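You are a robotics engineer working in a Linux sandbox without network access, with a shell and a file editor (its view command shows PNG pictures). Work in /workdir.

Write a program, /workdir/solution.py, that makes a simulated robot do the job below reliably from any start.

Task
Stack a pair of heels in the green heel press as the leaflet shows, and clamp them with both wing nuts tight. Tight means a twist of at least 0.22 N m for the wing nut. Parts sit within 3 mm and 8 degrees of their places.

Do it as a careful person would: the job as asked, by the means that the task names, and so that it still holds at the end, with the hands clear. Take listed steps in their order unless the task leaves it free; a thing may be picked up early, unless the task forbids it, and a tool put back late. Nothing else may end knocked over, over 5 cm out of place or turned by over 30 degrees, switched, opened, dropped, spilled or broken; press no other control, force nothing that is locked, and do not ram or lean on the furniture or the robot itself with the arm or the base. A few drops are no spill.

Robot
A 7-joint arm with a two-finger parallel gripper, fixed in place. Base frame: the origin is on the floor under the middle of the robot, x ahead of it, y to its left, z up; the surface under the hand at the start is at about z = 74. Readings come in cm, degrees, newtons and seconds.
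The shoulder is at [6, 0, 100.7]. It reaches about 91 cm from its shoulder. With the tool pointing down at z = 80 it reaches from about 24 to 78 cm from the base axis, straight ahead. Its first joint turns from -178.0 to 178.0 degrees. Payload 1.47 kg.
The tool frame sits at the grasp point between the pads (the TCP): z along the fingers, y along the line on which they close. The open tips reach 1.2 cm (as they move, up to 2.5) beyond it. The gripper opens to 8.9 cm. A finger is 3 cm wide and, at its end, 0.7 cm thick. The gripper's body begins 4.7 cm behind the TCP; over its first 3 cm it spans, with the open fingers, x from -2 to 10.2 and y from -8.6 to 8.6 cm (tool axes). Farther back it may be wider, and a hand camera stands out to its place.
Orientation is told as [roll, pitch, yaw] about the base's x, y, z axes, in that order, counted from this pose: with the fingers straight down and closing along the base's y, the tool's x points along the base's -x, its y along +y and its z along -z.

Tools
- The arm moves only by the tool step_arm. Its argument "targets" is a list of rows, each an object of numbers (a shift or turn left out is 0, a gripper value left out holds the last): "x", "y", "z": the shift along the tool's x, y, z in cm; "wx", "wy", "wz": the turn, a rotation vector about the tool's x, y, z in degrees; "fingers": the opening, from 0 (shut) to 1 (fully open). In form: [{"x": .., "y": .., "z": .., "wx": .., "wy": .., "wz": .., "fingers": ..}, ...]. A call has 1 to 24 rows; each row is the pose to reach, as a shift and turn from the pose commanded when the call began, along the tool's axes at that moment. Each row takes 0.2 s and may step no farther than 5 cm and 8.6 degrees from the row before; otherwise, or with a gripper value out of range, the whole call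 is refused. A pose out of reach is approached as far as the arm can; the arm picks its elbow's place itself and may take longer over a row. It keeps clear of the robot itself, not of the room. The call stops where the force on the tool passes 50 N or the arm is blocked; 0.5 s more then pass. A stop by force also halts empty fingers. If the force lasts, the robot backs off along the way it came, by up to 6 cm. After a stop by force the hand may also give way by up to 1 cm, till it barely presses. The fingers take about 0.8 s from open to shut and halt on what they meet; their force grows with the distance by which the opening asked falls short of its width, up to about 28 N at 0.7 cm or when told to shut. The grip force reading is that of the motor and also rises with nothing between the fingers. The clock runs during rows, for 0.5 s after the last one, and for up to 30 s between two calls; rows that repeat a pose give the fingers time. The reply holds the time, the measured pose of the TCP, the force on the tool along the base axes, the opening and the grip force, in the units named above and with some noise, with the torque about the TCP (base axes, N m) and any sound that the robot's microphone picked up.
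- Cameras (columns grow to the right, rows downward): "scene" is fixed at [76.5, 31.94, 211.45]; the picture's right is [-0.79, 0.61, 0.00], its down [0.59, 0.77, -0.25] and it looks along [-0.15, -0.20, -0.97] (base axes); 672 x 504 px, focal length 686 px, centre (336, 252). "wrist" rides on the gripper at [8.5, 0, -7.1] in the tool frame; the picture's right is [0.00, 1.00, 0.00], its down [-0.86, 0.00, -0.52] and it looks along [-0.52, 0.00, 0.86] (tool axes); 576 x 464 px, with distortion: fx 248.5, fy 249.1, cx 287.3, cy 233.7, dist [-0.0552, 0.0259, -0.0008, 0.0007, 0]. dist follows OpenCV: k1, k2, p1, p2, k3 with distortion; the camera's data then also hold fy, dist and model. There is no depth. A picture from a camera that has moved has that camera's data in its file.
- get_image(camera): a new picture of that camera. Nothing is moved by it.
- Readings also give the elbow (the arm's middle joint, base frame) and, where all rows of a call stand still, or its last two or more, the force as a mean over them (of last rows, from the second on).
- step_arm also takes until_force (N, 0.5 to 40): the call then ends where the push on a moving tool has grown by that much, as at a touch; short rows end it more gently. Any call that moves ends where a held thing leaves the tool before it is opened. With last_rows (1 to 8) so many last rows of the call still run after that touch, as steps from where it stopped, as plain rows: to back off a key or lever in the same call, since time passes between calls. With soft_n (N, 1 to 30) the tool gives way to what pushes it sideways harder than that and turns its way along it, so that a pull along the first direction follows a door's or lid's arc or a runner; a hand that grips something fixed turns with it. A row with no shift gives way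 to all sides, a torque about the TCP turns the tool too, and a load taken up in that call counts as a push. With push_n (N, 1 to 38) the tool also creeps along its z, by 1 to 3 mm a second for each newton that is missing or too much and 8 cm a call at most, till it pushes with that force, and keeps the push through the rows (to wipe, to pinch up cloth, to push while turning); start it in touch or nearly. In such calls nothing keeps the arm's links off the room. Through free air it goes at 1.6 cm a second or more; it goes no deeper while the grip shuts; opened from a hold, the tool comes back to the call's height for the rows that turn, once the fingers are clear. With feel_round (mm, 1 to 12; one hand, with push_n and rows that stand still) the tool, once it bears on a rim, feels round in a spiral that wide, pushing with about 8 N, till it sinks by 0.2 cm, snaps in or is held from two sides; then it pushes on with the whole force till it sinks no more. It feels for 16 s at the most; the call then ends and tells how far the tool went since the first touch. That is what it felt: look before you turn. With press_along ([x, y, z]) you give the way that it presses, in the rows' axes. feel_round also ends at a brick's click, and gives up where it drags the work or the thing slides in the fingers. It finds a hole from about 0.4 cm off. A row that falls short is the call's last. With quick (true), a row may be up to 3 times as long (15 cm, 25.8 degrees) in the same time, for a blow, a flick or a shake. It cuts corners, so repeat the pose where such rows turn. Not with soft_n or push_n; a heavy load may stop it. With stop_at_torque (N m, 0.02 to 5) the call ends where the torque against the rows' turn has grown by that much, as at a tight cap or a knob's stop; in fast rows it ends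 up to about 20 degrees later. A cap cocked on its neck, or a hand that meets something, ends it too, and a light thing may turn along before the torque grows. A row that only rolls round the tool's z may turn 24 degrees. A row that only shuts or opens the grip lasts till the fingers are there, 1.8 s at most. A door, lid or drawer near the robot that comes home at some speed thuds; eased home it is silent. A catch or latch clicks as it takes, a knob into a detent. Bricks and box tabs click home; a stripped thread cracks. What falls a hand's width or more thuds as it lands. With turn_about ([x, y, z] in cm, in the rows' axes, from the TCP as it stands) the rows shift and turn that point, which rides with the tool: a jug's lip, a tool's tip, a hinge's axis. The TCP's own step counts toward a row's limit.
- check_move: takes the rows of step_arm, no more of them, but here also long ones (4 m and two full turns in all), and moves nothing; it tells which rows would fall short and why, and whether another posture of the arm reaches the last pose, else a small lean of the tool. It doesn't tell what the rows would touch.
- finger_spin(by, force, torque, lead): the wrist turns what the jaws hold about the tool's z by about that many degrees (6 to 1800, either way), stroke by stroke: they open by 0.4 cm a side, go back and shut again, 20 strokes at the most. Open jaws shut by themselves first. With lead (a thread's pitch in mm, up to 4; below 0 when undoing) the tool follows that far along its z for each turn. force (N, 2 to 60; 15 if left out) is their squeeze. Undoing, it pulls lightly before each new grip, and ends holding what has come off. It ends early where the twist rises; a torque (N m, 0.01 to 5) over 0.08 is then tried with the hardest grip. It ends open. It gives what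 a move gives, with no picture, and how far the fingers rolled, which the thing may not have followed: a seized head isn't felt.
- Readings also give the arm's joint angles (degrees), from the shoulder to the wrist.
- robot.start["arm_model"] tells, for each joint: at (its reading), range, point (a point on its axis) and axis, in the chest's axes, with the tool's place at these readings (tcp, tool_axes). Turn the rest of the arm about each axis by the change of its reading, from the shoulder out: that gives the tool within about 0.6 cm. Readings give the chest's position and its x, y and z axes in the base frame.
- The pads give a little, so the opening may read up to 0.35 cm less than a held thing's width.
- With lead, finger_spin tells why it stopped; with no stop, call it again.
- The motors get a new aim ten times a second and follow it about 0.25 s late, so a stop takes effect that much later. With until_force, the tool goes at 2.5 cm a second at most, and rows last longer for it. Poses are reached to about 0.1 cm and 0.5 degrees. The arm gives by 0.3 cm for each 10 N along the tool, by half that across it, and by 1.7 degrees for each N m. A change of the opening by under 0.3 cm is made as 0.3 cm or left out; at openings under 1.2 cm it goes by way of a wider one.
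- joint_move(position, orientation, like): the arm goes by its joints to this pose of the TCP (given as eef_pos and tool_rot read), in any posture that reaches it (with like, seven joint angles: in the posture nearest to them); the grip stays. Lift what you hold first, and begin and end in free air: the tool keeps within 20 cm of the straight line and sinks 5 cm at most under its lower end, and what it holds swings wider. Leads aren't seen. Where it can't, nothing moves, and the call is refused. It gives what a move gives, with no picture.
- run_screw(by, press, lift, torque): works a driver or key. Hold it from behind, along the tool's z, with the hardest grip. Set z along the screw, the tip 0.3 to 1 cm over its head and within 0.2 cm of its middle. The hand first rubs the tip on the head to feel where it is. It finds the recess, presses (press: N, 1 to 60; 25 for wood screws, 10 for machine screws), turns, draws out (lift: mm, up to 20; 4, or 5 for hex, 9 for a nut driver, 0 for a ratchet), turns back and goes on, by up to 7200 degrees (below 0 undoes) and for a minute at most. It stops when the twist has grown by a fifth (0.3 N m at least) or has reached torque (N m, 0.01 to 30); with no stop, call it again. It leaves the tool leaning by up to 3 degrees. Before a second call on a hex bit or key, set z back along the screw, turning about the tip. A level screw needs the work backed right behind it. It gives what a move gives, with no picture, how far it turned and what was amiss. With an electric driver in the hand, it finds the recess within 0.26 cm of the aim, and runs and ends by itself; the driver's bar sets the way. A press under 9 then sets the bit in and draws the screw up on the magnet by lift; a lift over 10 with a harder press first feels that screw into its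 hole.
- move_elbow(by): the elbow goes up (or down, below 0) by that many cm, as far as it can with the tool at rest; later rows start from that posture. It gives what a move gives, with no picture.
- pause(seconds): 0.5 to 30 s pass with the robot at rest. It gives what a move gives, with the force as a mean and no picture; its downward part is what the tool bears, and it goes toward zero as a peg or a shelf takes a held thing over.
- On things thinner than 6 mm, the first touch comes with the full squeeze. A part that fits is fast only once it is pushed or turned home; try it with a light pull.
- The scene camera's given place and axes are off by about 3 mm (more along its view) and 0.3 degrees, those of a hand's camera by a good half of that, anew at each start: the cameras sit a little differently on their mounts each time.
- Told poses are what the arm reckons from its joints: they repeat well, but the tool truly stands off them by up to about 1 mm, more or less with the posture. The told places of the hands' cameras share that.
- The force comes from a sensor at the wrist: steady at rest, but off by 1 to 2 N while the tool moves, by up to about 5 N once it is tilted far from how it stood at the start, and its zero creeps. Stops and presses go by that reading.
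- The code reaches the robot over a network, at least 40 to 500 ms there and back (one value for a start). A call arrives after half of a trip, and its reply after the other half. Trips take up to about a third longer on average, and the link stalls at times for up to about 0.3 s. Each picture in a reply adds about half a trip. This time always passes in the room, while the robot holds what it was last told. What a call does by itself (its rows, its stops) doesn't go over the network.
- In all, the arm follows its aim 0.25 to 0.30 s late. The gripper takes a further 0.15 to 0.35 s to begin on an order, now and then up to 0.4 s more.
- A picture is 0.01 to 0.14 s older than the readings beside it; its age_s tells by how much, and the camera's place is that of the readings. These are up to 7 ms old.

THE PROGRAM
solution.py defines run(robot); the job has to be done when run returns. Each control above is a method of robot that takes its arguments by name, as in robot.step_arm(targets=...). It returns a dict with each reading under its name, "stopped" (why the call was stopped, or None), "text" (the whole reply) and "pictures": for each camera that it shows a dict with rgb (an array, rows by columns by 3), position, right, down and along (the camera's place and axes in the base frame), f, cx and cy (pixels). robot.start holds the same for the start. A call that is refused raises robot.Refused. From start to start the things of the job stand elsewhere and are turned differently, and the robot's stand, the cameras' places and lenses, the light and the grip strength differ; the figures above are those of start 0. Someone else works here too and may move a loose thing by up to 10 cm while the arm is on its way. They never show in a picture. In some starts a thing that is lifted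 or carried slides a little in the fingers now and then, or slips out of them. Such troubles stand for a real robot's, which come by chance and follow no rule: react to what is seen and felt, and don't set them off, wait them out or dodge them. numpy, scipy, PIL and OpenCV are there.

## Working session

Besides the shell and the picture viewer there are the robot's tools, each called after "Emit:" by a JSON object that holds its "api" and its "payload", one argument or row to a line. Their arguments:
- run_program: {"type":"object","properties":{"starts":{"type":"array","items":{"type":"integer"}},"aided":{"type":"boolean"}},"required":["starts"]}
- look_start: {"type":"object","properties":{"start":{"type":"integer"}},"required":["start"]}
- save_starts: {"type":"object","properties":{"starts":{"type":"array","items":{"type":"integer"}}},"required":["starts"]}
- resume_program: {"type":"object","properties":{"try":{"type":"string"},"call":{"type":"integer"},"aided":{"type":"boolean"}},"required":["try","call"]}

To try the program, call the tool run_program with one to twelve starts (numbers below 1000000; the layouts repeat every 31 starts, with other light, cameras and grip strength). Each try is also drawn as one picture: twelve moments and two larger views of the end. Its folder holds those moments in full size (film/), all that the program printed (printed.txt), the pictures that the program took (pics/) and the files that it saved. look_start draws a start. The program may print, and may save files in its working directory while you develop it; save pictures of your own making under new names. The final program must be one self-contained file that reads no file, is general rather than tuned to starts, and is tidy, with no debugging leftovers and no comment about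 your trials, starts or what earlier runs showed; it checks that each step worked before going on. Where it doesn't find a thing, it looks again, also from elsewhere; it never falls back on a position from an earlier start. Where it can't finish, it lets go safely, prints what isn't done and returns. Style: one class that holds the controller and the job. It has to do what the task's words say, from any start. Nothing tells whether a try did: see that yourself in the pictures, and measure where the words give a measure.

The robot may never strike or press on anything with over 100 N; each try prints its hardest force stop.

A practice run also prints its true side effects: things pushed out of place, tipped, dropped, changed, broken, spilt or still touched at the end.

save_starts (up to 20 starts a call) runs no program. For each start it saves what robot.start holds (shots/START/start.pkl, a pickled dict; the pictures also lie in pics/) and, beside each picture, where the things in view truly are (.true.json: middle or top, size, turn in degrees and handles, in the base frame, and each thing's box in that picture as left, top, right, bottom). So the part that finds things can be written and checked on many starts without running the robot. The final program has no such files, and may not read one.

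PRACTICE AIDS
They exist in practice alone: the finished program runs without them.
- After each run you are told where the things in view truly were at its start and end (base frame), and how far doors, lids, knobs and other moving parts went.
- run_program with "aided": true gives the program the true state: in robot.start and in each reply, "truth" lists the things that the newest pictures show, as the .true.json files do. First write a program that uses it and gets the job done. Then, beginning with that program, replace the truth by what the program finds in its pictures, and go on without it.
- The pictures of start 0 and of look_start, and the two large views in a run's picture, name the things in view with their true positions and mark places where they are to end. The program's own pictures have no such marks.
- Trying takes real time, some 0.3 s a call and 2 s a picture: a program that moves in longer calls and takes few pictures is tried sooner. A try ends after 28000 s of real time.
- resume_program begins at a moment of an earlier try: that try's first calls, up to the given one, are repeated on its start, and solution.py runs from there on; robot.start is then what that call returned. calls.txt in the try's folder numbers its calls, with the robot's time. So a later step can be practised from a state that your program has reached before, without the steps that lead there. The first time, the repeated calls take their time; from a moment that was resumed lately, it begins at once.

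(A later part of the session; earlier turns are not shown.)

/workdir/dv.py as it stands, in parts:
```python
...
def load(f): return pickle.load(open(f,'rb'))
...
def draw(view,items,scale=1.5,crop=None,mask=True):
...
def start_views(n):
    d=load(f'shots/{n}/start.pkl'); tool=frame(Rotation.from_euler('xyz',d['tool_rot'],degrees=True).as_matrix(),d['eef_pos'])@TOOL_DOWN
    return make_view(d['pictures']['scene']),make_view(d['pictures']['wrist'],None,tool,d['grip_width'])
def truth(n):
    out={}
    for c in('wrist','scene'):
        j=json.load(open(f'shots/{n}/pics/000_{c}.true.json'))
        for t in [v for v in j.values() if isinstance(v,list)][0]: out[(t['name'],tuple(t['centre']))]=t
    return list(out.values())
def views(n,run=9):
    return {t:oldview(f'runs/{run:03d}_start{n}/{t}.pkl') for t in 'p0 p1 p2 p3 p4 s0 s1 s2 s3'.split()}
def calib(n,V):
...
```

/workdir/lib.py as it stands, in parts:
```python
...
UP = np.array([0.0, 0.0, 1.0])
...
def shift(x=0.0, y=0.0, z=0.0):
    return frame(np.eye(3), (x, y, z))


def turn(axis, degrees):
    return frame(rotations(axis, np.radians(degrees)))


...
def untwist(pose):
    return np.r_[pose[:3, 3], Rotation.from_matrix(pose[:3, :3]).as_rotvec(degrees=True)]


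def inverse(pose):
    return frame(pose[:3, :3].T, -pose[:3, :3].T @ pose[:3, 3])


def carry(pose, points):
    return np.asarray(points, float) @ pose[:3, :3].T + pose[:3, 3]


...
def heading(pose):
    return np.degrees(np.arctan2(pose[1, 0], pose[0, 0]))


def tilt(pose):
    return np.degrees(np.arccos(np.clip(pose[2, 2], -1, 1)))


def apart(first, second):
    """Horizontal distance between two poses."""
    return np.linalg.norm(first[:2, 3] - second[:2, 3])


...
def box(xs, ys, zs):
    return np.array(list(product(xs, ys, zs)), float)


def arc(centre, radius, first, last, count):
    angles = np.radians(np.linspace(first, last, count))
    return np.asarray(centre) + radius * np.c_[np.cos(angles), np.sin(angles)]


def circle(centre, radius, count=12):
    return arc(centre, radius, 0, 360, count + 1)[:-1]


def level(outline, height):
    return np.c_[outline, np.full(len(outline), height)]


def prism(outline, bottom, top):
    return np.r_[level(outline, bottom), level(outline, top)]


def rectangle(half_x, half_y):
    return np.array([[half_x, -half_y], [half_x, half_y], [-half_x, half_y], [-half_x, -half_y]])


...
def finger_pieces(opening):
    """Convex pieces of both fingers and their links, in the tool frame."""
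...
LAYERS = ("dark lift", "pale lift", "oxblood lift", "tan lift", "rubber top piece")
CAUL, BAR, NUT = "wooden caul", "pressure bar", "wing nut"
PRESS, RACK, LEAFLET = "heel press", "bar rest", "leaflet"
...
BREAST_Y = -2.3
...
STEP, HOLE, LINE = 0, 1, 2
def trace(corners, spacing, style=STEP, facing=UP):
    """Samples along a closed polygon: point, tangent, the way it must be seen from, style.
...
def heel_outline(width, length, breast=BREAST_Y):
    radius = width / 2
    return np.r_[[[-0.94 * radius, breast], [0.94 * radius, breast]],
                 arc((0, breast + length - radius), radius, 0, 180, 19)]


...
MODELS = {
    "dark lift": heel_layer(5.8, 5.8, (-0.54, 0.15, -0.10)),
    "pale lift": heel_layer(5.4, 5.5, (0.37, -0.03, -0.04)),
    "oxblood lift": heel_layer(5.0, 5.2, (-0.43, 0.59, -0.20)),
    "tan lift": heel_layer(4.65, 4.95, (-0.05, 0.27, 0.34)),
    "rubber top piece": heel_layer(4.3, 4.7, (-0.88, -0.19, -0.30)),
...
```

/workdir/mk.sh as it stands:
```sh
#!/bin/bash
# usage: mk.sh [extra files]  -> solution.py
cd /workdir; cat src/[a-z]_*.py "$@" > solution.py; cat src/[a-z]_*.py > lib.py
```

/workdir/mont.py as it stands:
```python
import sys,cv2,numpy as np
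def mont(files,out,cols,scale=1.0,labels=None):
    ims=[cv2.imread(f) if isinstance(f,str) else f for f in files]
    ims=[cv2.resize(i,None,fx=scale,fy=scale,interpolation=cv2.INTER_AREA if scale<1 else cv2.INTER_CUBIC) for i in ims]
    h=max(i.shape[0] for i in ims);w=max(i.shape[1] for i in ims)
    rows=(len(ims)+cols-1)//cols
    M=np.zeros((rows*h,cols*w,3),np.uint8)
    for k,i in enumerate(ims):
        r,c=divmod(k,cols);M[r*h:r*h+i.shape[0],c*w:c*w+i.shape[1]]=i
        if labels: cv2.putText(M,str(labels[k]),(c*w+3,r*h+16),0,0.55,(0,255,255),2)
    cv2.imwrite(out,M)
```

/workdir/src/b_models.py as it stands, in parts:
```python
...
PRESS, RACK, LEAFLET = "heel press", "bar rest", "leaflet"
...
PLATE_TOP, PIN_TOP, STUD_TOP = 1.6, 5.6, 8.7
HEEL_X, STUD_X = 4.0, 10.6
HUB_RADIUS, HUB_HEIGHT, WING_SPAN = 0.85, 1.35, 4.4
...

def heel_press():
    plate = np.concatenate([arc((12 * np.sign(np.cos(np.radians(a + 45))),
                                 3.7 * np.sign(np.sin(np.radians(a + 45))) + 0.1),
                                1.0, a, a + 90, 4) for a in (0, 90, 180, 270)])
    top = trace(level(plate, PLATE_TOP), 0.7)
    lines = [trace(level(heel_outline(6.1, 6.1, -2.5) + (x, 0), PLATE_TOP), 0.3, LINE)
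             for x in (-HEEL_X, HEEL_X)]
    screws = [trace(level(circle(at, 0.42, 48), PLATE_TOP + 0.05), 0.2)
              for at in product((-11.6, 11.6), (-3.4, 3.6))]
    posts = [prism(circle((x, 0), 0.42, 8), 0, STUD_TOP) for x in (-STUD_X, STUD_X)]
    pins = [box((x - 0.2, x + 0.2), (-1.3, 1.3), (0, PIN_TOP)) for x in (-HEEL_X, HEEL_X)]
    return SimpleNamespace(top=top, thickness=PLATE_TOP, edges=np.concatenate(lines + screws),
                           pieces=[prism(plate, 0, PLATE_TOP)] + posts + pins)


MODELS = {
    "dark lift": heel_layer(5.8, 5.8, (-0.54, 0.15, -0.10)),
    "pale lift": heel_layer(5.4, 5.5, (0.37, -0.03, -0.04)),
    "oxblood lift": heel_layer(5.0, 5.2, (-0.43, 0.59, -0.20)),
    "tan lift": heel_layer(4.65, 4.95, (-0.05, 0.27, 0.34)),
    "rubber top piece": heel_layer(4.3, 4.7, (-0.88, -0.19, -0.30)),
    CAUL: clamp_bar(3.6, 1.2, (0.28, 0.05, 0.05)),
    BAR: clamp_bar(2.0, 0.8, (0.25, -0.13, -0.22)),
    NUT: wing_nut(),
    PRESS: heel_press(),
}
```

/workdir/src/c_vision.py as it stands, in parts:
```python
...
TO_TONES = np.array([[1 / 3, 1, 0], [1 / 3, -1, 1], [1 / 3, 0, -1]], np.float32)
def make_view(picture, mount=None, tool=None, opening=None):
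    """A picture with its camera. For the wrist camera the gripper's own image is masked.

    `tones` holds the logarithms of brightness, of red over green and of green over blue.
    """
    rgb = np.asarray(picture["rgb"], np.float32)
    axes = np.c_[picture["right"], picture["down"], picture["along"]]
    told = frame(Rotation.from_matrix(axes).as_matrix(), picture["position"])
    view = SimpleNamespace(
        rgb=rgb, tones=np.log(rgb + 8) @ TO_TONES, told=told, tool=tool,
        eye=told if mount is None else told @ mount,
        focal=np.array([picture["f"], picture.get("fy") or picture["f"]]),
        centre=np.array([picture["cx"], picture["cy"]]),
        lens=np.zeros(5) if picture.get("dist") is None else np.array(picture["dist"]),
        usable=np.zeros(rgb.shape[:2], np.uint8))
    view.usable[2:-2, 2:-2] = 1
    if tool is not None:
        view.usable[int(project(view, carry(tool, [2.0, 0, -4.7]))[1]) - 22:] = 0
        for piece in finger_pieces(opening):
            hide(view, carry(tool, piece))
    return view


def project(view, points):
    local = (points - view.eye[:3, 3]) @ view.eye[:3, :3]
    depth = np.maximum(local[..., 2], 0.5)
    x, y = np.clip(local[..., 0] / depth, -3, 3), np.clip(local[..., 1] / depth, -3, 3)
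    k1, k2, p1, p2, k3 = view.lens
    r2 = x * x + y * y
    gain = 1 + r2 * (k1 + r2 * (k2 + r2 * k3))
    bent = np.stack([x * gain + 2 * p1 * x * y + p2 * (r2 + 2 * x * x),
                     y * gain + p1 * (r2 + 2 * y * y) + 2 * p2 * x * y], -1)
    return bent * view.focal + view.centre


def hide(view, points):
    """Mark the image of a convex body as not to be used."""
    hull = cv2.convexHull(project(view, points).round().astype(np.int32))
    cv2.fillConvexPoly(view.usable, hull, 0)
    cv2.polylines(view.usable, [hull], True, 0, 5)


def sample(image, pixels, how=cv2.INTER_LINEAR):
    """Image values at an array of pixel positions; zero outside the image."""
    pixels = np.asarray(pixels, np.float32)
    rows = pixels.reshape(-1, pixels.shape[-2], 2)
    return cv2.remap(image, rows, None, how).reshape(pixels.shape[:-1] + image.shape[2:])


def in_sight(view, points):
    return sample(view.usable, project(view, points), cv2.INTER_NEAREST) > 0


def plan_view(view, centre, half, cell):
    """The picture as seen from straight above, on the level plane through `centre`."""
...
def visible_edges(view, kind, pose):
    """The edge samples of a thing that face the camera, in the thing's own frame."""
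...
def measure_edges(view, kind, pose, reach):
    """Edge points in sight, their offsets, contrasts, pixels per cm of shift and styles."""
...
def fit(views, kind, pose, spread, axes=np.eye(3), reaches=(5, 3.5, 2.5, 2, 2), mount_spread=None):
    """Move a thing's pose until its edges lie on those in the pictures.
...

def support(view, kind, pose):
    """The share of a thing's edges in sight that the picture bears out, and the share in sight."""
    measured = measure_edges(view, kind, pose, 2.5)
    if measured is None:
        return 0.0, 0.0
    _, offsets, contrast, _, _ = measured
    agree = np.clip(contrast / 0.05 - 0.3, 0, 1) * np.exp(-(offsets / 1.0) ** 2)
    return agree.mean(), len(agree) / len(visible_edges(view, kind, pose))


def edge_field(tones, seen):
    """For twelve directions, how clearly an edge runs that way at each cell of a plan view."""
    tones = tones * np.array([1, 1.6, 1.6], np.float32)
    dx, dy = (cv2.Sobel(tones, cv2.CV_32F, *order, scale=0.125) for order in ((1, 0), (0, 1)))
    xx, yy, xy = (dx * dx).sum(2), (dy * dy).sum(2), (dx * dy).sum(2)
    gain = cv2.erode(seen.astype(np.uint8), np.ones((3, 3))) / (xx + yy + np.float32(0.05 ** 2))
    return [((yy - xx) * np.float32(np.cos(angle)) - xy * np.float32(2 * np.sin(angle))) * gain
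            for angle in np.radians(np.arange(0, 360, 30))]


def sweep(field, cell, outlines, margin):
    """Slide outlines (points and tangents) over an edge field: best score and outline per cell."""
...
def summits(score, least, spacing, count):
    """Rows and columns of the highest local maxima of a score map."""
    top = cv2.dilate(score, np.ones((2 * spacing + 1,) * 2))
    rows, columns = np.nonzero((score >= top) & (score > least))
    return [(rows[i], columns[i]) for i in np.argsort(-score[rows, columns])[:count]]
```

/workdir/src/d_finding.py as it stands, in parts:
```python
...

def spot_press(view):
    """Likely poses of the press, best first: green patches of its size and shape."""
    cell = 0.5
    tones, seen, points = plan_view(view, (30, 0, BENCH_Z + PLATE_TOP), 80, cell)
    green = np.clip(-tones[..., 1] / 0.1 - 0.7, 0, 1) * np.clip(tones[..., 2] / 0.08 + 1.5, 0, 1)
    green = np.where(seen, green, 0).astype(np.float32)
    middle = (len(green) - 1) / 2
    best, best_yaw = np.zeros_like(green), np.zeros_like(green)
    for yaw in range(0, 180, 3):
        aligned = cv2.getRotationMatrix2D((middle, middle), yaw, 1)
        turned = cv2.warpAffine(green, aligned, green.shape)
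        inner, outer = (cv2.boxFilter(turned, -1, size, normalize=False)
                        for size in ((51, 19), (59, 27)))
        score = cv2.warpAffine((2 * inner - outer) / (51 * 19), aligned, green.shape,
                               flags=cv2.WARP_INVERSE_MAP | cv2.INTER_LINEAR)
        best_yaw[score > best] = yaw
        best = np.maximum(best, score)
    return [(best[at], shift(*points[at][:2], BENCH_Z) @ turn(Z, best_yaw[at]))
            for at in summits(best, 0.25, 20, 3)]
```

View /workdir/v/a.png

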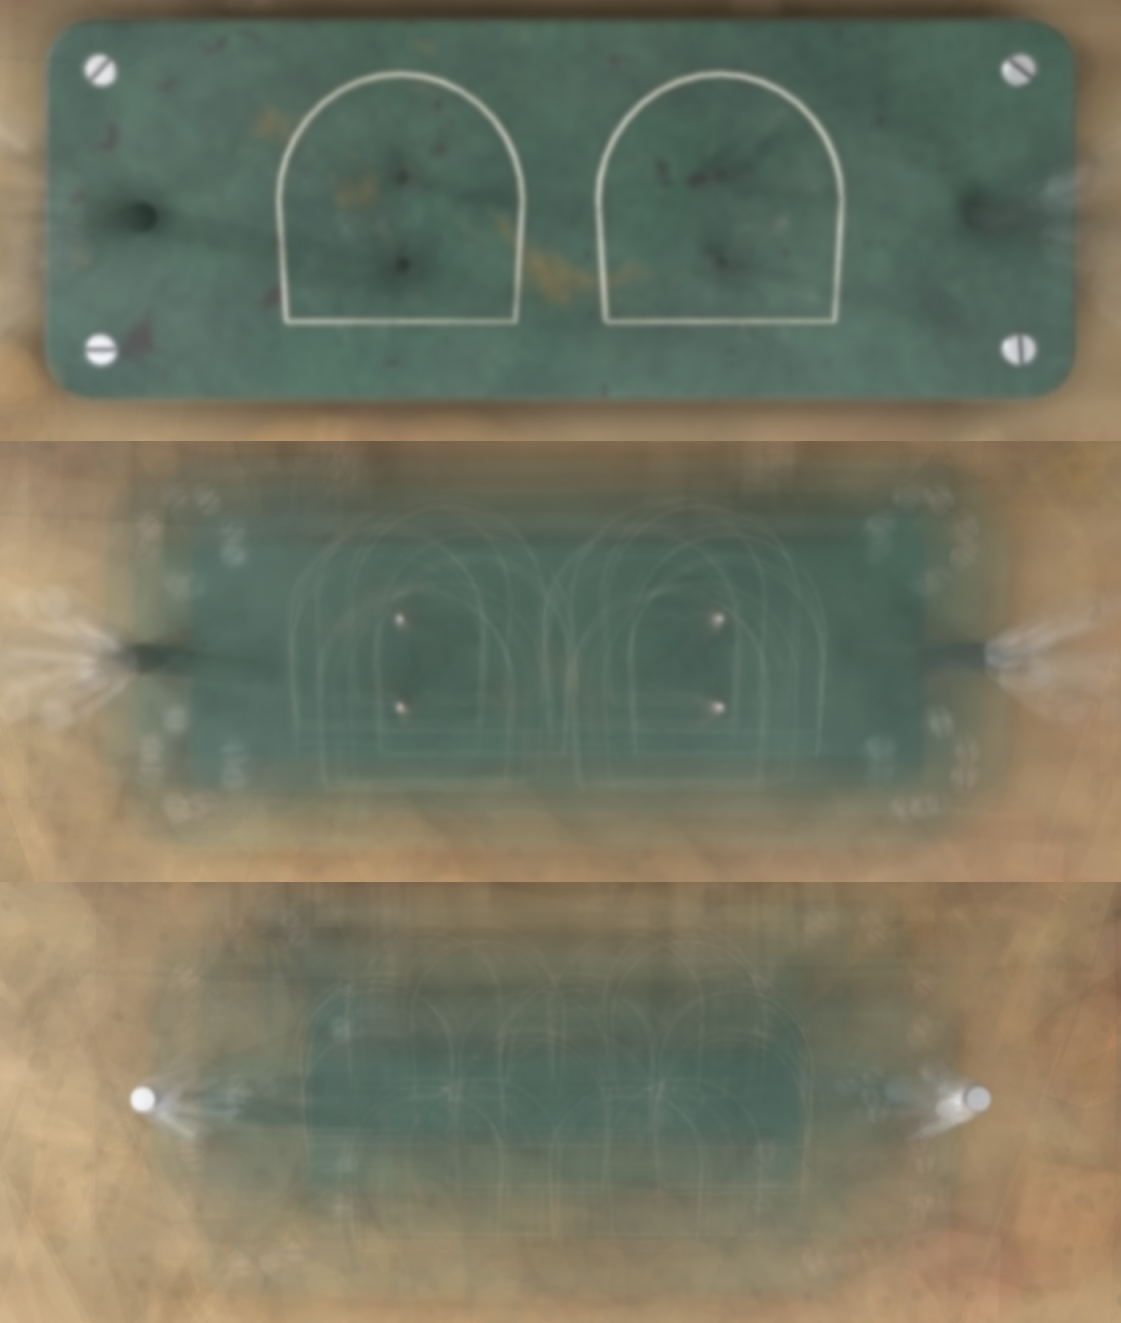

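```bash
cd /workdir && cat > t1.py <<'E'
from dv import *
def mk(sc,hx=3.98,W=6.1,L=6.1,b=-2.5):
    m=MODELS[PRESS]
    lines=[trace(level((heel_outline(W,L,b)+(x,0))*sc,1.6),.3,LINE) for x in(-hx,hx)]
    screws=[trace(level(circle(at,.38,48)*sc,1.62),.2) for at in product((-11.47,11.47),(-3.24,3.76))]
    m.edges=np.concatenate(lines+screws)
VV={n:views(n) for n in range(12)}
for sc in(.995,1,1.005,1.01):
    mk(sc); R=[];M=[];res=[]
    for n,V in VV.items():
        for v in V.values(): v.eye=v.told
        Q,m,_=calib(n,V); R.append(Q[2,3]); M.append(untwist(m))
        for i in range(5):
            p,o,c,s,st=measure_edges(V[f'p{i}'],PRESS,Q,2); k=(c>.1)&(st==LINE); res.append(np.minimum(o[k]**2,.5))
    print(sc,'z %.3f sd %.3f'%(np.mean(R),np.std(R)),np.mean(M,0),np.std(M,0),'rms %.4f'%np.sqrt(np.concatenate(res).mean()))
E
python t1.py
```

```text
0.995 z 74.185 sd 0.071 [-0.    0.1   0.02  0.03  0.18 -0.  ] [0.09 0.09 0.17 0.09 0.13 0.02] rms 0.3098
1 z 74.157 sd 0.071 [-0.01  0.08 -0.05  0.01  0.18 -0.01] [0.09 0.09 0.16 0.09 0.13 0.02] rms 0.3057
1.005 z 74.127 sd 0.071 [-0.    0.07 -0.12 -0.01  0.18 -0.01] [0.09 0.09 0.16 0.09 0.13 0.03] rms 0.3043
1.01 z 74.099 sd 0.070 [-0.    0.05 -0.2  -0.03  0.17 -0.01] [0.09 0.09 0.17 0.09 0.13 0.03] rms 0.3075
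```

```bash
cd /workdir && python - <<'E'
s=open('src/b_models.py').read()
s=s.replace("HEEL_X, STUD_X = 4.0, 10.6","HEEL_X, HEEL_Y, STUD_X = 4.0, -0.12, 10.5\nRACK_TOP, RACK_AHEAD = 1.2, 3.3")
a=s.index('def heel_press'); b=s.index('MODELS = {')
s=s[:a]+'''def heel_press():
    plate = np.concatenate([arc((x, y), 1.2, first, first + 90, 4) for x, y, first in (
        (11.7, 3.8, 0), (-11.7, 3.8, 90), (-11.7, -3.35, 180), (11.7, -3.35, 270))])
    lines = [trace(level(heel_outline(6.12, 6.12, -2.58) + (x, 0), PLATE_TOP + 0.04), 0.3, LINE)
             for x in (-HEEL_X, HEEL_X)]
    screws = [trace(level(circle(at, 0.38, 48), PLATE_TOP + 0.06), 0.2)
              for at in product((-11.51, 11.51), (-3.32, 3.7))]
    studs = [prism(circle((x, 0), 0.42, 8), 0, STUD_TOP) for x in (-STUD_X, STUD_X)]
    pins = [box((x - 0.2, x + 0.2), (-1.45, 1.2), (0, PIN_TOP)) for x in (-HEEL_X, HEEL_X)]
    return SimpleNamespace(edges=np.concatenate(lines + screws),
                           pieces=[prism(plate, 0, PLATE_TOP)] + studs + pins)


def bar_rest():
    rails = [rectangle(0.6, 4.8) + (x, 0) for x in (-7, 7)]
    return SimpleNamespace(
        edges=np.concatenate([trace(level(rail, RACK_TOP), 0.4) for rail in rails]),
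        pieces=[prism(rail, 0, RACK_TOP) for rail in rails] + [prism(rectangle(7, 0.9), 0, 0.4)])


def leaflet():
    """A card on a stand. Its frame lies under the middle of the lower edge; it leans along y."""
    face = np.array([[-21, 0, 0.7], [21, 0, 0.7], [21, 15.0, 26.7], [-21, 15.0, 26.7]])
    return SimpleNamespace(edges=trace(face, 1.5, facing=np.array([0, -0.866, 0.5])),
                           pieces=[np.r_[face, box((-21, 21), (0, 19.3), (0,))]])


'''+s[b:]
s=s.replace("    PRESS: heel_press(),\n","    PRESS: heel_press(),\n    RACK: bar_rest(),\n    LEAFLET: leaflet(),\n")
open('src/b_models.py','w').write(s)
s=open('src/c_vision.py').read()
s=s.replace('''        for piece in finger_pieces(opening):
            hide(view, carry(tool, piece))
    return view
''','''        for piece in finger_pieces(opening):
            hide(view, carry(tool, piece))
    view.tones -= bench_tones(view)
    return view


def bench_tones(view):
    """The usual tones of the wooden bench in a picture."""
    tones = cv2.blur(view.tones, (5, 5))[::4, ::4][view.usable[::4, ::4] > 0]
    usual = np.array([np.median(tones[:, 0]), 0.15, 0.26])
    for spread in (0.13, 0.08, 0.05):
        wooden = (abs(tones - usual) < (0.7, spread, spread)).all(1)
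        if wooden.sum() > 50:
            usual = np.median(tones[wooden], 0)
    return usual.astype(np.float32)
''')
s=s.replace("`tones` holds the logarithms of brightness, of red over green and of green over blue.","`tones` holds the logarithms of brightness, of red over green and of green over blue,\n    each counted from that of the bench.")
open('src/c_vision.py','w').write(s)
s=open('src/d_finding.py').read()
s=s.replace("green = np.clip(-tones[..., 1] / 0.1 - 0.7, 0, 1) * np.clip(tones[..., 2] / 0.08 + 1.5, 0, 1)","green = ramp(tones[..., 1], -0.22, -0.32) * ramp(tones[..., 2], -0.38, -0.3)")
s=s.replace('''def spot_press(view):''','''def ramp(values, zero, one):
    return np.clip((values - zero) / (one - zero), 0, 1)


def spot_press(view):''')
s+='''def spot_leaflets(views, press):
    """Poses of the cards that stand behind the press: paper within an outline, none round it."""
    lower = np.linspace(-19, 19, 12)[:, None] * (1, 0, 0) + (0, 0, 0.7)
    slope = np.array([0, 0.5, 0.866])
    side = np.linspace(1, 16, 8)[:, None] * slope + (21, 0, 0.7)
    rims = [(lower, 0.9 * slope), (side, (-0.9, 0, 0)), (side * (-1, 1, 1), (0.9, 0, 0))]
    places = box(np.arange(-80, 30, 0.75), np.arange(9, 30, 0.75), (0,))
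    papers = [(ramp(tones[..., 2], -0.1, -0.18) * ramp(tones[..., 0], -0.7, -0.4))
              for tones in (cv2.GaussianBlur(view.tones, (0, 0), 1.2) for view in views)]
    rated = []
    for yaw in range(-9, 10, 3):
        score = np.zeros(len(places))
        for rim, inward in rims:
            total = count = 0
            inner, outer = (carry(press, places[:, None] + carry(turn(Z, yaw), points))
                            for points in (rim + inward, rim - inward))
            for view, paper in zip(views, papers):
                inner_at, outer_at = project(view, inner), project(view, outer)
                seen = sample(view.usable, inner_at) * sample(view.usable, outer_at)
                total += (seen * (sample(paper, inner_at) - sample(paper, outer_at))).sum(1)
                count += seen.sum(1, dtype=float)
            score += total / (count + 3)
        rated += [(score[i], press @ shift(*places[i]) @ turn(Z, yaw))
                  for i in np.nonzero(score > 0.8)[0]]
    found = []
    for score, pose in sorted(rated, key=lambda entry: -entry[0]):
        if all(apart(pose, other[1]) > 41 for other in found):
            found.append((score,fit(views, LEAFLET, pose, (0.7, 0.7, 0.2, 0, 0, 2))))
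    return found


'''
open('src/d_finding.py','w').write(s)
E
./mk.sh; cat >> dv.py <<'E'
def truth_run(n,run=9):
    out={}
    for f in sorted(glob.glob(f'runs/{run:03d}_start{n}/*.pkl')):
        P=load(f)
        if isinstance(P,dict):
            for t in P.get('truth') or []: out[(t['name'],tuple(t['centre']))]=t
    return list(out.values())
E
python - <<'E'
from dv import *
ims=[]
print([round(float(spot_press(start_views(n)[0])[0][0]),2) for n in range(31)])
for n in range(31):
    s,w=start_views(n); T=truth(n)
    if n<12: T=truth_run(n)
    P=spot_press(s)[0][1]
    bar=[t for t in T if t['name']=='pressure bar'][0]
    if carry(inverse(P),bar['centre'])[1]<0: P=P@turn(Z,180)
    t0=time.time(); F=spot_leaflets([s,w],P)
    print(n,'%.1fs'%(time.time()-t0),['%.2f (%.1f,%.1f) %.0f'%(a,*carry(inverse(P),p[:3,3])[:2],heading(inverse(P)@p)) for a,p in F],[(carry(inverse(P),t['centre'])[:2]-(0,9.65),round((t['yaw']-heading(P)+180)%360-180)) for t in T if t['name']=='leaflet'])
    if n in(0,6,13,17,21,26): ims.append(draw(s,[(LEAFLET,p) for a,p in F],.9))
mont(ims,'v/a.png',3)
E
```

```text
[0.92, 0.93, 0.91, 0.84, 0.91, 0.91, 0.88, 0.86, 0.88, 0.87, 0.91, 0.87, 0.87, 0.87, 0.92, 0.91, 0.91, 0.85, 0.87, 0.92, 0.9, 0.87, 0.82, 0.93, 0.93, 0.88, 0.9, 0.35, 0.93, 0.94, 0.83]
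0 0.3s ['2.31 (0.3,18.2) -0', '1.46 (-54.7,18.6) -0'] [(array([ 0.5 , 17.95]), 0)]
1 0.3s ['2.15 (-0.1,18.3) 0', '1.18 (-55.0,17.6) 2'] [(array([ 0.5 , 17.95]), 0)]
2 0.4s ['2.25 (0.2,18.4) 0', '1.44 (-54.6,18.4) -0'] [(array([ 0.92, 19.13]), 0)]
3 0.3s ['2.24 (-0.1,18.0) 0', '1.39 (-53.9,18.1) -0'] [(array([-0.  , 18.45]), 0)]
4 0.3s ['1.76 (0.6,18.3) -0', '1.18 (-55.0,18.6) -0'] [(array([ 0.5 , 18.45]), 0)]
5 0.3s ['1.90 (0.3,19.0) -0', '0.96 (-53.2,19.5) -1'] [(array([ 0.  , 18.95]), 0)]
6 0.3s ['1.72 (-9.2,17.3) -1', '1.57 (-54.9,17.8) 0'] [(array([-8.4 , 17.65]), -1)]
7 0.3s ['2.27 (-0.1,18.8) -0', '1.26 (-55.0,18.8) 1'] [(array([ 0.5 , 18.95]), 0)]
8 0.3s ['2.07 (0.1,17.7) 1', '1.14 (-54.7,18.0) -0'] [(array([ 0.2 , 17.55]), 2)]
9 0.3s ['2.24 (0.5,18.0) -0', '1.42 (-54.0,18.4) -1'] [(array([ 0.5 , 17.95]), 0)]
10 0.3s ['2.19 (-0.2,18.2) 0', '1.49 (-55.2,18.2) 0'] [(array([-0.5 , 17.95]), 0)]
11 0.3s ['2.34 (0.1,19.0) -0', '1.33 (-53.2,18.6) -0'] [(array([ 0.  , 18.95]), 0)]
12 0.4s ['2.23 (0.1,18.2) -0', '0.83 (-66.4,18.3) 1'] []
13 0.4s ['1.97 (-0.1,18.1) -0', '1.65 (-54.6,17.7) 1'] []
14 0.4s ['1.93 (0.4,18.9) -0', '1.32 (-54.6,18.4) -0'] [(array([-0.  , 18.95]), 0)]
15 0.4s ['2.26 (0.1,18.5) -0', '1.41 (-55.0,18.3) 0'] [(array([ 0.5 , 18.45]), 0)]
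16 0.3s ['2.00 (0.1,18.2) 0', '1.11 (-53.3,18.0) 0'] []
17 0.4s ['2.25 (1.5,18.6) -0', '0.87 (-53.8,18.3) 0'] []
18 0.4s ['2.35 (-0.3,18.1) 0', '1.81 (-55.2,17.7) 0'] []
19 0.4s ['2.16 (0.2,18.4) 0', '1.48 (-54.6,18.3) 0'] []
20 0.4s ['2.37 (-0.2,18.3) -0', '1.29 (-54.9,18.4) 0'] [(array([ 0.4 , 18.05]), 0)]
21 0.4s ['2.25 (0.2,18.9) -0', '1.15 (-54.7,18.6) -1'] [(array([ 0.28, 18.49]), 0)]
22 0.4s ['2.40 (0.3,18.0) 0', '1.34 (-54.3,17.9) -0'] [(array([ 0.  , 17.95]), 0)]
23 0.4s ['2.25 (0.1,18.3) 0', '1.39 (-54.9,18.1) 0'] []
24 0.4s ['2.14 (0.0,18.3) -0', '1.27 (-54.4,20.2) -6'] []
25 0.4s ['2.25 (-0.3,18.4) 0', '1.40 (-54.2,18.3) 0'] []
26 0.4s ['2.23 (0.3,18.2) -0', '0.98 (-54.0,18.1) -1'] []
27 0.3s ['1.02 (0.6,19.3) -0'] [(array([ 0.5 , 18.95]), 0)]
28 0.3s ['1.98 (-4.2,18.9) -3', '1.44 (-54.6,18.5) -0'] []
29 0.3s ['1.93 (-0.1,18.6) 0', '1.55 (-55.0,18.2) 0'] []
30 0.3s ['1.62 (0.3,18.3) 0', '1.17 (-54.4,19.2) 0'] []
```

View /workdir/v/a.png

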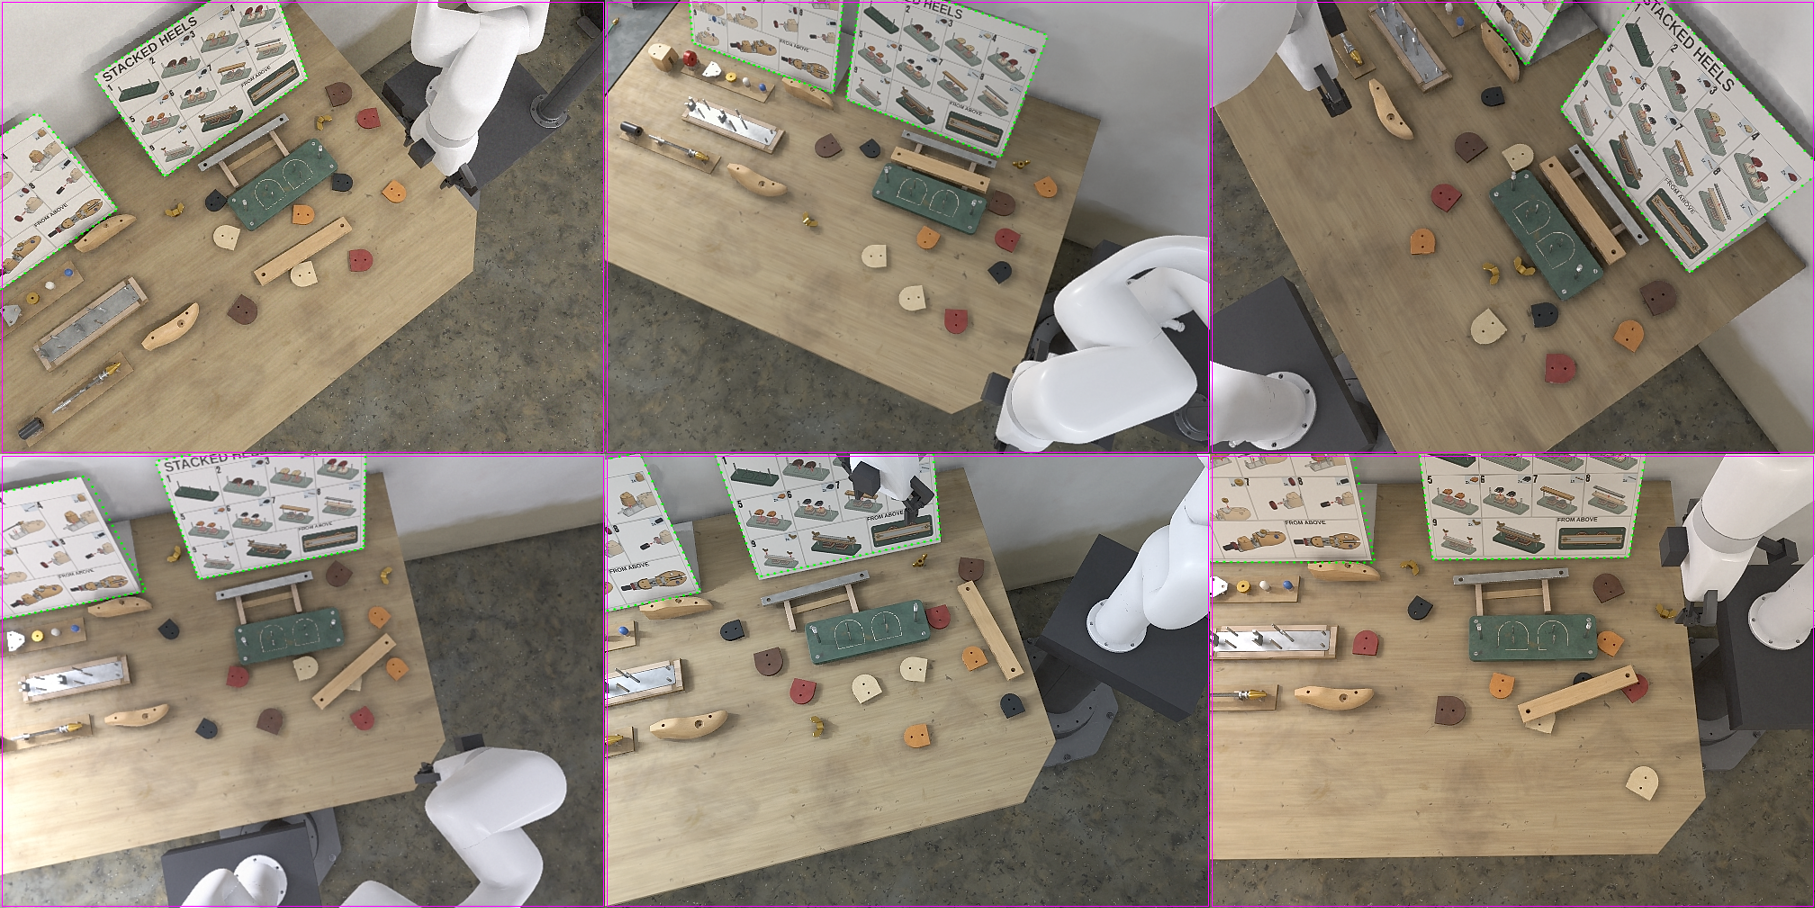

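```bash
cd /workdir && python - <<'E'
s=open('src/c_vision.py').read()
a=s.index('    usual = np.array([np.median(tones[:, 0])'); b=s.index('    return usual.astype')
s=s[:a]+'''    usual = np.array([np.median(tones[:, 0]), 0.15, 0.27])
    for spread, share in ((0.13, 75), (0.09, 75), (0.06, 50), (0.05, 50)):
        wooden = (abs(tones - usual) < (0.45 if share == 50 else 2, spread, spread)).all(1)
        if wooden.sum() > 50:
            usual = np.r_[np.percentile(tones[wooden, 0], share), np.median(tones[wooden, 1:], 0)]
'''+s[b:]
open('src/c_vision.py','w').write(s)
E
./mk.sh; python - <<'E'
from dv import *
for n in range(31):
    s,w=start_views(n); T=truth(n)
    o=''
    for v in(s,w):
        raw=np.log(v.rgb+8)@TO_TONES; ref=(raw-v.tones)[0,0]
        P=spot_press(v); P0=spot_press(s)[0][1]
        pts=carry(P0,box(np.arange(-20,20),np.arange(-16,16),(0,))); k=in_sight(v,pts); t=sample(v.tones,project(v,pts[k])); t=t[(abs(t[:,1:])<.15).all(1)]
        o+=' | %s resid %s %s'%(ref,np.median(t,0),'%.2f'%P[0][0] if P else '-')
    if n in(2,6,13,17,18,25,27,29): print(n,o)
E
```

```text
2  | [4.96 0.12 0.24] resid [-0.18  0.01  0.01] 0.91 | [4.97 0.16 0.3 ] resid [-0.   -0.   -0.03] 0.51
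6  | [4.82 0.13 0.25] resid [-0.2   0.01  0.01] 0.88 | [4.94 0.12 0.21] resid [-0.15  0.01  0.  ] 0.72
13  | [4.51 0.16 0.27] resid [-0.09  0.    0.  ] 0.87 | [4.57 0.19 0.29] resid [-0.11  0.    0.01] 0.78
17  | [4.8  0.14 0.21] resid [-0.27  0.01  0.02] 0.85 | [4.91 0.14 0.2 ] resid [-0.22  0.01  0.01] 0.32
18  | [4.85 0.18 0.3 ] resid [-0.41  0.01 -0.  ] 0.86 | [4.92 0.19 0.3 ] resid [-0.5   0.01  0.  ] 0.86
25  | [4.87 0.14 0.24] resid [-0.15  0.01  0.  ] 0.88 | [4.8  0.15 0.25] resid [-0.16  0.01  0.01] 0.74
27  | [5.11 0.12 0.22] resid [-0.8   0.05  0.08] 0.74 | [4.39 0.17 0.3 ] resid [-0.08  0.   -0.  ] 0.58
29  | [4.72 0.17 0.28] resid [-0.29  0.01  0.02] 0.94 | [4.91 0.18 0.3 ] resid [-0.3   0.03  0.03] 0.26
```

```bash
cd /workdir && python - <<'E'
s=open('src/d_finding.py').read()
s=s.replace("ramp(tones[..., 1], -0.22, -0.32) * ramp(tones[..., 2], -0.38, -0.3)","ramp(tones[..., 1], -0.19, -0.29) * ramp(tones[..., 2], -0.38, -0.3)")
s=s.replace("ramp(tones[..., 0], -0.7, -0.4)","ramp(tones[..., 0], -0.9, -0.6)")
s=s.replace("apart(pose, other[1]) > 41","apart(pose, other) > 41").replace("found.append((score,fit(views, LEAFLET, pose, (0.7, 0.7, 0.2, 0, 0, 2))))","found.append(fit(views, LEAFLET, pose, (0.7, 0.7, 0.2, 0, 0, 2)))")
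s+='''def outline_places(view, kinds, centre, half, height, yaws, cell, least, count):
    """Poses at which the top face of one of the kinds, at that height, matches the edges."""
    margin = int(max(np.linalg.norm(MODELS[kind].outline, axis=1).max() for kind in kinds) / cell)
    tones, seen, points = plan_view(view, (*centre[:2], height), half + (margin + 1) * cell, cell)
    tried = list(product(kinds, yaws))
    outlines = [(carry(turn(Z, yaw), MODELS[kind].top[::2, :3]),
                 carry(turn(Z, yaw), MODELS[kind].top[::2, 3:6])) for kind, yaw in tried]
    score, which = sweep(edge_field(tones, seen), cell, outlines, margin + 1)
    places = []
    for row, column in summits(score, least, int(1.5 / cell), count):
        kind, yaw = tried[which[row, column]]
        x, y, _ = points[row + margin + 1, column + margin + 1]
        places.append((score[row, column],shift(x, y, height - MODELS[kind].thickness) @ turn(Z, yaw)))
    return places


def face_tones(view, kind, pose):
    """The tones of a flat part's top face, its brightness counted from the bench round it."""
    model = MODELS[kind]
    rim = model.top[:, :3]
    inward = np.cross(UP, model.top[:, 3:6])
    face = carry(pose, np.r_[rim + 0.45 * inward, rim + 0.8 * inward])
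    ring = carry(pose, np.r_[rim - 1.6 * inward, rim - 2.6 * inward, rim - 3.6 * inward])
    face, ring = (sample(view.tones, project(view, points))[in_sight(view, points)]
                  for points in (face, ring))
    if len(face) < 10:
        return np.full(3, 9.0)
    bench = ring[(abs(ring[:, 1:]) < 0.09).all(1), 0]
    return np.median(face, 0) - (np.median(bench) if len(bench) > 10 else 0, 0, 0)


'''
open('src/d_finding.py','w').write(s)
E
./mk.sh; cat >> dv.py <<'E'
import os
def cached(n):
    f=f'v/cal{n}.pkl'; V=views(n)
    if not os.path.exists(f):
        Q,m,_=calib(n,V); pickle.dump((Q,m,spot_leaflets([start_views(n)[0],V['p0'],V['s0'],V['s3']],Q)),open(f,'wb'))
    Q,m,Ls=load(f)
    for v in V.values():
        v.eye=v.told@m
        for L in Ls: hide(v,carry(L,MODELS[LEAFLET].pieces[0]))
        for p in MODELS[PRESS].pieces[:3]: hide(v,carry(Q,p))
    return V,Q,Ls,truth_run(n)
E
cat > t2.py <<'E'
from dv import *
rows=[];fp=[];miss=[]
for n in range(12):
    V,Q,Ls,T=cached(n); t0=time.time()
    for tag in('p0','p2','s0','s1','s2','s3'):
        v=V[tag]; c=v.eye[:3,3]
        pl=outline_places(v,LAYERS,c,32,74.8,range(0,360,15),.2,.25,20)
        used=set()
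        for t in T:
            if t['name'] not in LAYERS: continue
            k=t['name']; m=MODELS[k]
            best=[(sc,p,i) for i,(sc,p) in enumerate(pl) if np.linalg.norm(carry(p,(0,.3,0))[:2]-t['centre'][:2])<1]
            Tp=shift(*t['centre'][:2],74)@turn(Z,t['yaw'])@shift(0,-(BREAST_Y+m.length/2),0)
            sup,vis=support(v,k,Tp)
            if not best:
                if vis>.8 and abs(Tp[:2,3]-c[:2]).max()<30: miss.append((n,tag,k,t['centre']))
                continue
            sc,p,i=best[0]; used.add(i)
            p=fit([v],k,p,(.3,.3,.1,0,0,10)); sup,vis=support(v,k,p)
            rows.append((LAYERS.index(k),sc,sup,vis,*face_tones(v,k,p),*(inverse(Tp)@p)[:3,3],heading(inverse(Tp)@p),np.linalg.norm(p[:3,3]-c)))
        for i,(sc,p) in enumerate(pl):
            if i not in used: fp.append((n,tag,sc,*p[:2,3]))
    print(n,time.time()-t0)
R=np.array(rows); np.save('v/R.npy',R)
for k in range(5):
    r=R[(R[:,0]==k)&(R[:,3]>.8)]; print(LAYERS[k],len(r)); print(np.percentile(r[:,1:],[0,5,50,95,100],axis=0))
print(miss); print(len(fp),np.percentile([f[2] for f in fp],[50,90,99,100]))
E
python t2.py
```

```text
0 1.676483392715454
1 1.3918793201446533
2 1.5455832481384277
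3 1.6493337154388428
4 1.4458017349243164
5 1.3525245189666748
6 1.4112510681152344
7 1.2069799900054932
8 1.235440731048584
9 1.302539587020874
10 1.2403864860534668
11 1.171238899230957
dark lift 63
[[   0.5     0.31    0.82   -0.69    0.03   -0.21   -1.03   -0.3    -0.04 -118.55   24.82]
 [   0.62    0.67    0.85   -0.66    0.08   -0.18   -0.17   -0.17   -0.04   -0.97   28.47]
 [   0.77    0.83    1.     -0.54    0.14   -0.11   -0.01   -0.03   -0.01   -0.05   35.62]
 [   0.84    0.91    1.     -0.45    0.19   -0.06    0.21    0.28    0.02    1.34   45.59]
 [   0.87    0.92    1.      0.29    0.21    0.05    0.33    0.65    0.05    7.99   47.5 ]]
pale lift 65
[[ 0.6   0.65  0.82  0.29 -0.06 -0.09 -0.45 -0.34 -0.05 -0.72 27.33]
 [ 0.67  0.74  0.89  0.31 -0.04 -0.06 -0.23 -0.2  -0.03 -0.56 29.18]
 [ 0.82  0.86  1.    0.36 -0.03 -0.04  0.06 -0.06  0.   -0.06 37.59]
 [ 0.91  0.93  1.    0.47 -0.02 -0.01  0.31  0.12  0.02  0.82 45.12]
 [ 0.92  0.94  1.    0.51 -0.02 -0.    0.43  0.24  0.04  1.23 48.17]]
oxblood lift 57
[[   0.45    0.26    0.82   -0.6     0.06   -0.27   -0.39   -0.37   -0.04 -142.77   25.09]
 [   0.64    0.35    0.85   -0.52    0.4    -0.25   -0.18   -0.19   -0.03   -0.82   29.18]
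 [   0.87    0.87    1.     -0.44    0.57   -0.21    0.03    0.01   -0.01    0.02   35.57]
 [   0.91    0.93    1.     -0.3     0.65   -0.19    0.32    0.35    0.02    4.57   43.11]
 [   0.92    0.95    1.      0.26    0.66    0.03    0.87    0.57    0.02   81.5    46.51]]
tan lift 81
[[ 0.55  0.3   0.81 -0.16  0.21  0.12 -0.56 -1.2  -0.06 -2.05 24.99]
 [ 0.66  0.7   0.87 -0.12  0.23  0.17 -0.21 -0.25 -0.04 -1.2  26.14]
 [ 0.83  0.83  1.   -0.06  0.27  0.3   0.02 -0.04 -0.02 -0.16 37.81]
 [ 0.89  0.89  1.    0.02  0.31  0.38  0.26  0.17  0.01  1.08 46.32]
 [ 0.9   0.91  1.    0.08  0.32  0.41  0.43  0.38  0.02  9.82 49.85]]
rubber top piece 73
[[ 0.55  0.37  0.83 -1.07 -0.2  -0.31 -0.35 -0.6  -0.1  -2.26 24.66]
 [ 0.69  0.49  0.89 -1.04 -0.2  -0.31 -0.25 -0.27 -0.03 -1.13 25.91]
 [ 0.87  0.81  1.   -0.94 -0.18 -0.29  0.01  0.   -0.    0.05 36.9 ]
 [ 0.92  0.92  1.   -0.74 -0.16 -0.28  0.23  0.21  0.02  1.02 44.29]
 [ 0.93  0.95  1.   -0.55 -0.16 -0.28  0.79  0.43  0.03 88.61 47.06]]
[(6, 'p0', 'oxblood lift', [40.8, 17.9, 74.4]), (8, 's1', 'pale lift', [33.0, 14.4, 74.4]), (10, 'p0', 'dark lift', [25.3, -19.7, 74.4]), (11, 'p0', 'oxblood lift', [51.4, 27.0, 74.4])]
1038 [0.4  0.52 0.6  0.76]
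```

```bash
cd /workdir && python - <<'E'
s=open('src/c_vision.py').read()
a=s.index('def support('); b=s.index('def edge_field')
s=s[:a]+'''def support(view, kind, pose, style=None):
    """The share of a thing's edges in sight that the picture bears out, and the share in sight."""
    measured = measure_edges(view, kind, pose, 2.5)
    if measured is None:
        return 0.0, 0.0
    _, offsets, contrast, _, styles = measured
    agree = np.clip(contrast / 0.05 - 0.3, 0, 1) * np.exp(-offsets ** 2)
    all_styles = visible_edges(view, kind, pose)[:, 9]
    if style is not None:
        agree, all_styles = agree[styles == style], all_styles[all_styles == style]
    return agree.sum() / max(len(agree), 1), len(agree) / max(len(all_styles), 1)


'''+s[b:]
open('src/c_vision.py','w').write(s)
E
./mk.sh; cat > t3.py <<'E'
from dv import *
ims=[]
for kind,hs in((CAUL,(75.2,76.2)),(BAR,(76.,74.8))):
  rows=[];fp=[];miss=[]
  for n in range(12):
    V,Q,Ls,T=cached(n); t0=time.time()
    t=[t for t in T if t['name']==kind][0]
    for tag in('p0','p1','p2','s0','s1','s2','s3'):
        v=V[tag]; c=v.eye[:3,3]; got=0
        for h in hs:
          for sc,p in outline_places(v,[kind],c,34,h,range(0,180,2),.25,.22,3):
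            p=fit([v],kind,p,(.5,.5,.6,2,5,2),p[:3,:3],reaches=(6,5,3.5,2.5,2,2))
            d=carry(p,(0,0,MODELS[kind].thickness/2))-t['centre']
            r=(sc,*support(v,kind,p),*support(v,kind,p,HOLE),*face_tones(v,kind,p),*(d@p[:3,:3]),tilt(p)-t['tilt'])
            if np.linalg.norm(d)<1.5: rows.append(r); got=1
            else: fp.append(r+(n,))
          if got and n in(0,7,8,10,11,3) and kind==CAUL and rows[-1][2]>.95 and len(ims)<6 and h==75.2: pass
        Tp=shift(*t['centre'])@turn(Z,t['yaw'])@shift(z=-.5)
        vis=support(v,kind,Tp)[1]
        if not got and vis>.55: miss.append((n,tag,round(vis,2)))
  R=np.array(rows); print(kind,len(R),time.time()-t0); print(np.percentile(R,[0,5,25,50,75,95,100],axis=0)); print('miss',miss)
  F=np.array(fp); F=F[np.argsort(-F[:,1])]; print(F[:12])
E
python t3.py
```

```text
wooden caul 78 3.207380771636963
[[  0.49   0.44   0.57   0.03   0.5    0.15   0.01   0.    -0.7   -0.54  -0.64 -10.57]
 [  0.53   0.56   0.63   0.4    0.5    0.16   0.02   0.01  -0.19  -0.26  -0.4   -7.51]
 [  0.71   0.75   0.84   0.54   0.72   0.26   0.05   0.04  -0.02  -0.15  -0.03  -0.43]
 [  0.82   0.84   0.98   0.64   1.     0.38   0.06   0.05   0.1   -0.03   0.09   0.43]
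 [  0.88   0.89   1.     0.73   1.     0.7    0.07   0.06   0.17   0.07   0.32   1.21]
 [  0.94   0.94   1.     0.84   1.     0.74   0.07   0.07   0.32   0.22   0.88   2.52]
 [  0.96   0.95   1.     0.92   1.     0.86   0.07   0.07   1.09   0.49   1.12   5.62]]
miss [(0, 'p2', 0.73), (0, 's1', 0.71), (3, 'p0', 0.64)]
[[  0.54   0.81   0.59   0.     0.     0.56   0.06   0.06   4.43  -0.03  -0.04   0.11   7.  ]
 [  0.68   0.77   0.61   0.     0.38   0.37   0.05   0.02  -4.05  -0.12   0.77  -2.91   8.  ]
 [  0.71   0.77   0.6    0.     0.33   0.37   0.05   0.02  -3.74  -0.05   0.43  -2.43   8.  ]
 [  0.75   0.76   0.71   0.13   0.5   -0.58   0.01  -0.05   4.94  -3.67  -2.32   1.44   4.  ]
 [  0.57   0.75   0.68   0.22   0.5    0.58   0.06   0.06   2.02   0.03   0.07   0.11   7.  ]
 [  0.54   0.75   0.68   0.22   0.5    0.57   0.06   0.06   2.02  -0.03  -0.03   0.23   7.  ]
 [  0.34   0.73   0.28   0.     0.     9.     9.     9.    23.22   1.6    0.31  -2.92  10.  ]
 [  0.71   0.7    0.7    0.16   0.5   -0.58   0.01  -0.05   4.81  -3.62  -1.86   1.84   4.  ]
 [  0.55   0.69   0.68   0.4    0.5   -0.07   0.02  -0.01 -11.22 -33.83  -0.28   0.32   3.  ]
 [  0.36   0.68   0.32   0.     0.    -0.05   0.01   0.    20.89   1.32  -0.38  -2.48  10.  ]
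 [  0.35   0.68   0.31   0.     0.    -0.03   0.01  -0.    21.22   1.59   0.35  -2.93  10.  ]
 [  0.81   0.67   0.8    0.33   0.56  -1.59  -0.07  -0.22  -9.    38.6   -1.83 -10.56   0.  ]]
pressure bar 95 3.257560968399048
[[ 0.46  0.55  0.55  0.19  0.5   0.05 -0.17 -0.28 -1.26 -0.81 -1.09  0.29]
 [ 0.52  0.61  0.57  0.33  0.5   0.19 -0.15 -0.26 -0.35 -0.43 -0.92  0.59]
 [ 0.61  0.74  0.67  0.47  0.5   0.35 -0.15 -0.25 -0.11 -0.18 -0.6   1.21]
 [ 0.74  0.83  0.77  0.61  0.77  0.42 -0.14 -0.24  0.05 -0.08 -0.13  1.73]
 [ 0.82  0.88  0.91  0.73  1.    0.55 -0.13 -0.23  0.2   0.03  0.1   2.28]
 [ 0.93  0.92  1.    0.84  1.    0.62 -0.13 -0.22  0.54  0.33  0.44  3.14]
 [ 0.97  0.96  1.    0.94  1.    0.69 -0.12 -0.21  1.3   0.56  0.77  3.61]]
miss [(3, 'p0', 0.72), (4, 'p2', 0.57), (9, 'p0', 0.78)]
[[  0.49   0.83   0.47   0.     0.     0.42  -0.15  -0.24  -7.81   0.15  -0.08   2.5   11.  ]
 [  0.39   0.81   0.28   0.     0.     9.     9.     9.     0.21  11.02  -1.24   0.16  10.  ]
 [  0.38   0.75   0.29   0.     0.     9.     9.     9.    -0.91  11.46  -0.06   0.31  10.  ]
 [  0.38   0.75   0.3    0.     0.     9.     9.     9.     1.12  11.46  -0.03   0.59  10.  ]
 [  0.48   0.74   0.51   0.     0.     0.41  -0.13  -0.23  -6.7    0.17   0.04   1.94   5.  ]
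 [  0.54   0.72   0.57   0.     0.21   0.63  -0.13  -0.23   5.33   0.    -0.08   1.54   3.  ]
 [  0.5    0.71   0.76   0.4    1.     0.24  -0.13  -0.24   1.1   -0.77  -0.79   3.07   6.  ]
 [  0.68   0.71   0.76   0.17   0.5    0.47  -0.15  -0.24  -2.3   -0.04  -0.13   2.29   8.  ]
 [  0.46   0.7    0.55   0.     0.     0.21  -0.13  -0.24  -8.02  -0.73  -0.73   2.74   6.  ]
 [  0.47   0.68   0.44   0.17   0.52  -0.96   0.04   0.01   0.68   8.57   0.04   0.75   6.  ]
 [  0.72   0.68   0.77   0.17   0.5    0.4   -0.15  -0.25   2.17  -0.03   0.03   2.51   0.  ]
 [  0.58   0.68   0.57   0.35   0.1   -0.83   0.15   0.18  14.88 -25.74  -0.99   0.56   5.  ]]
```

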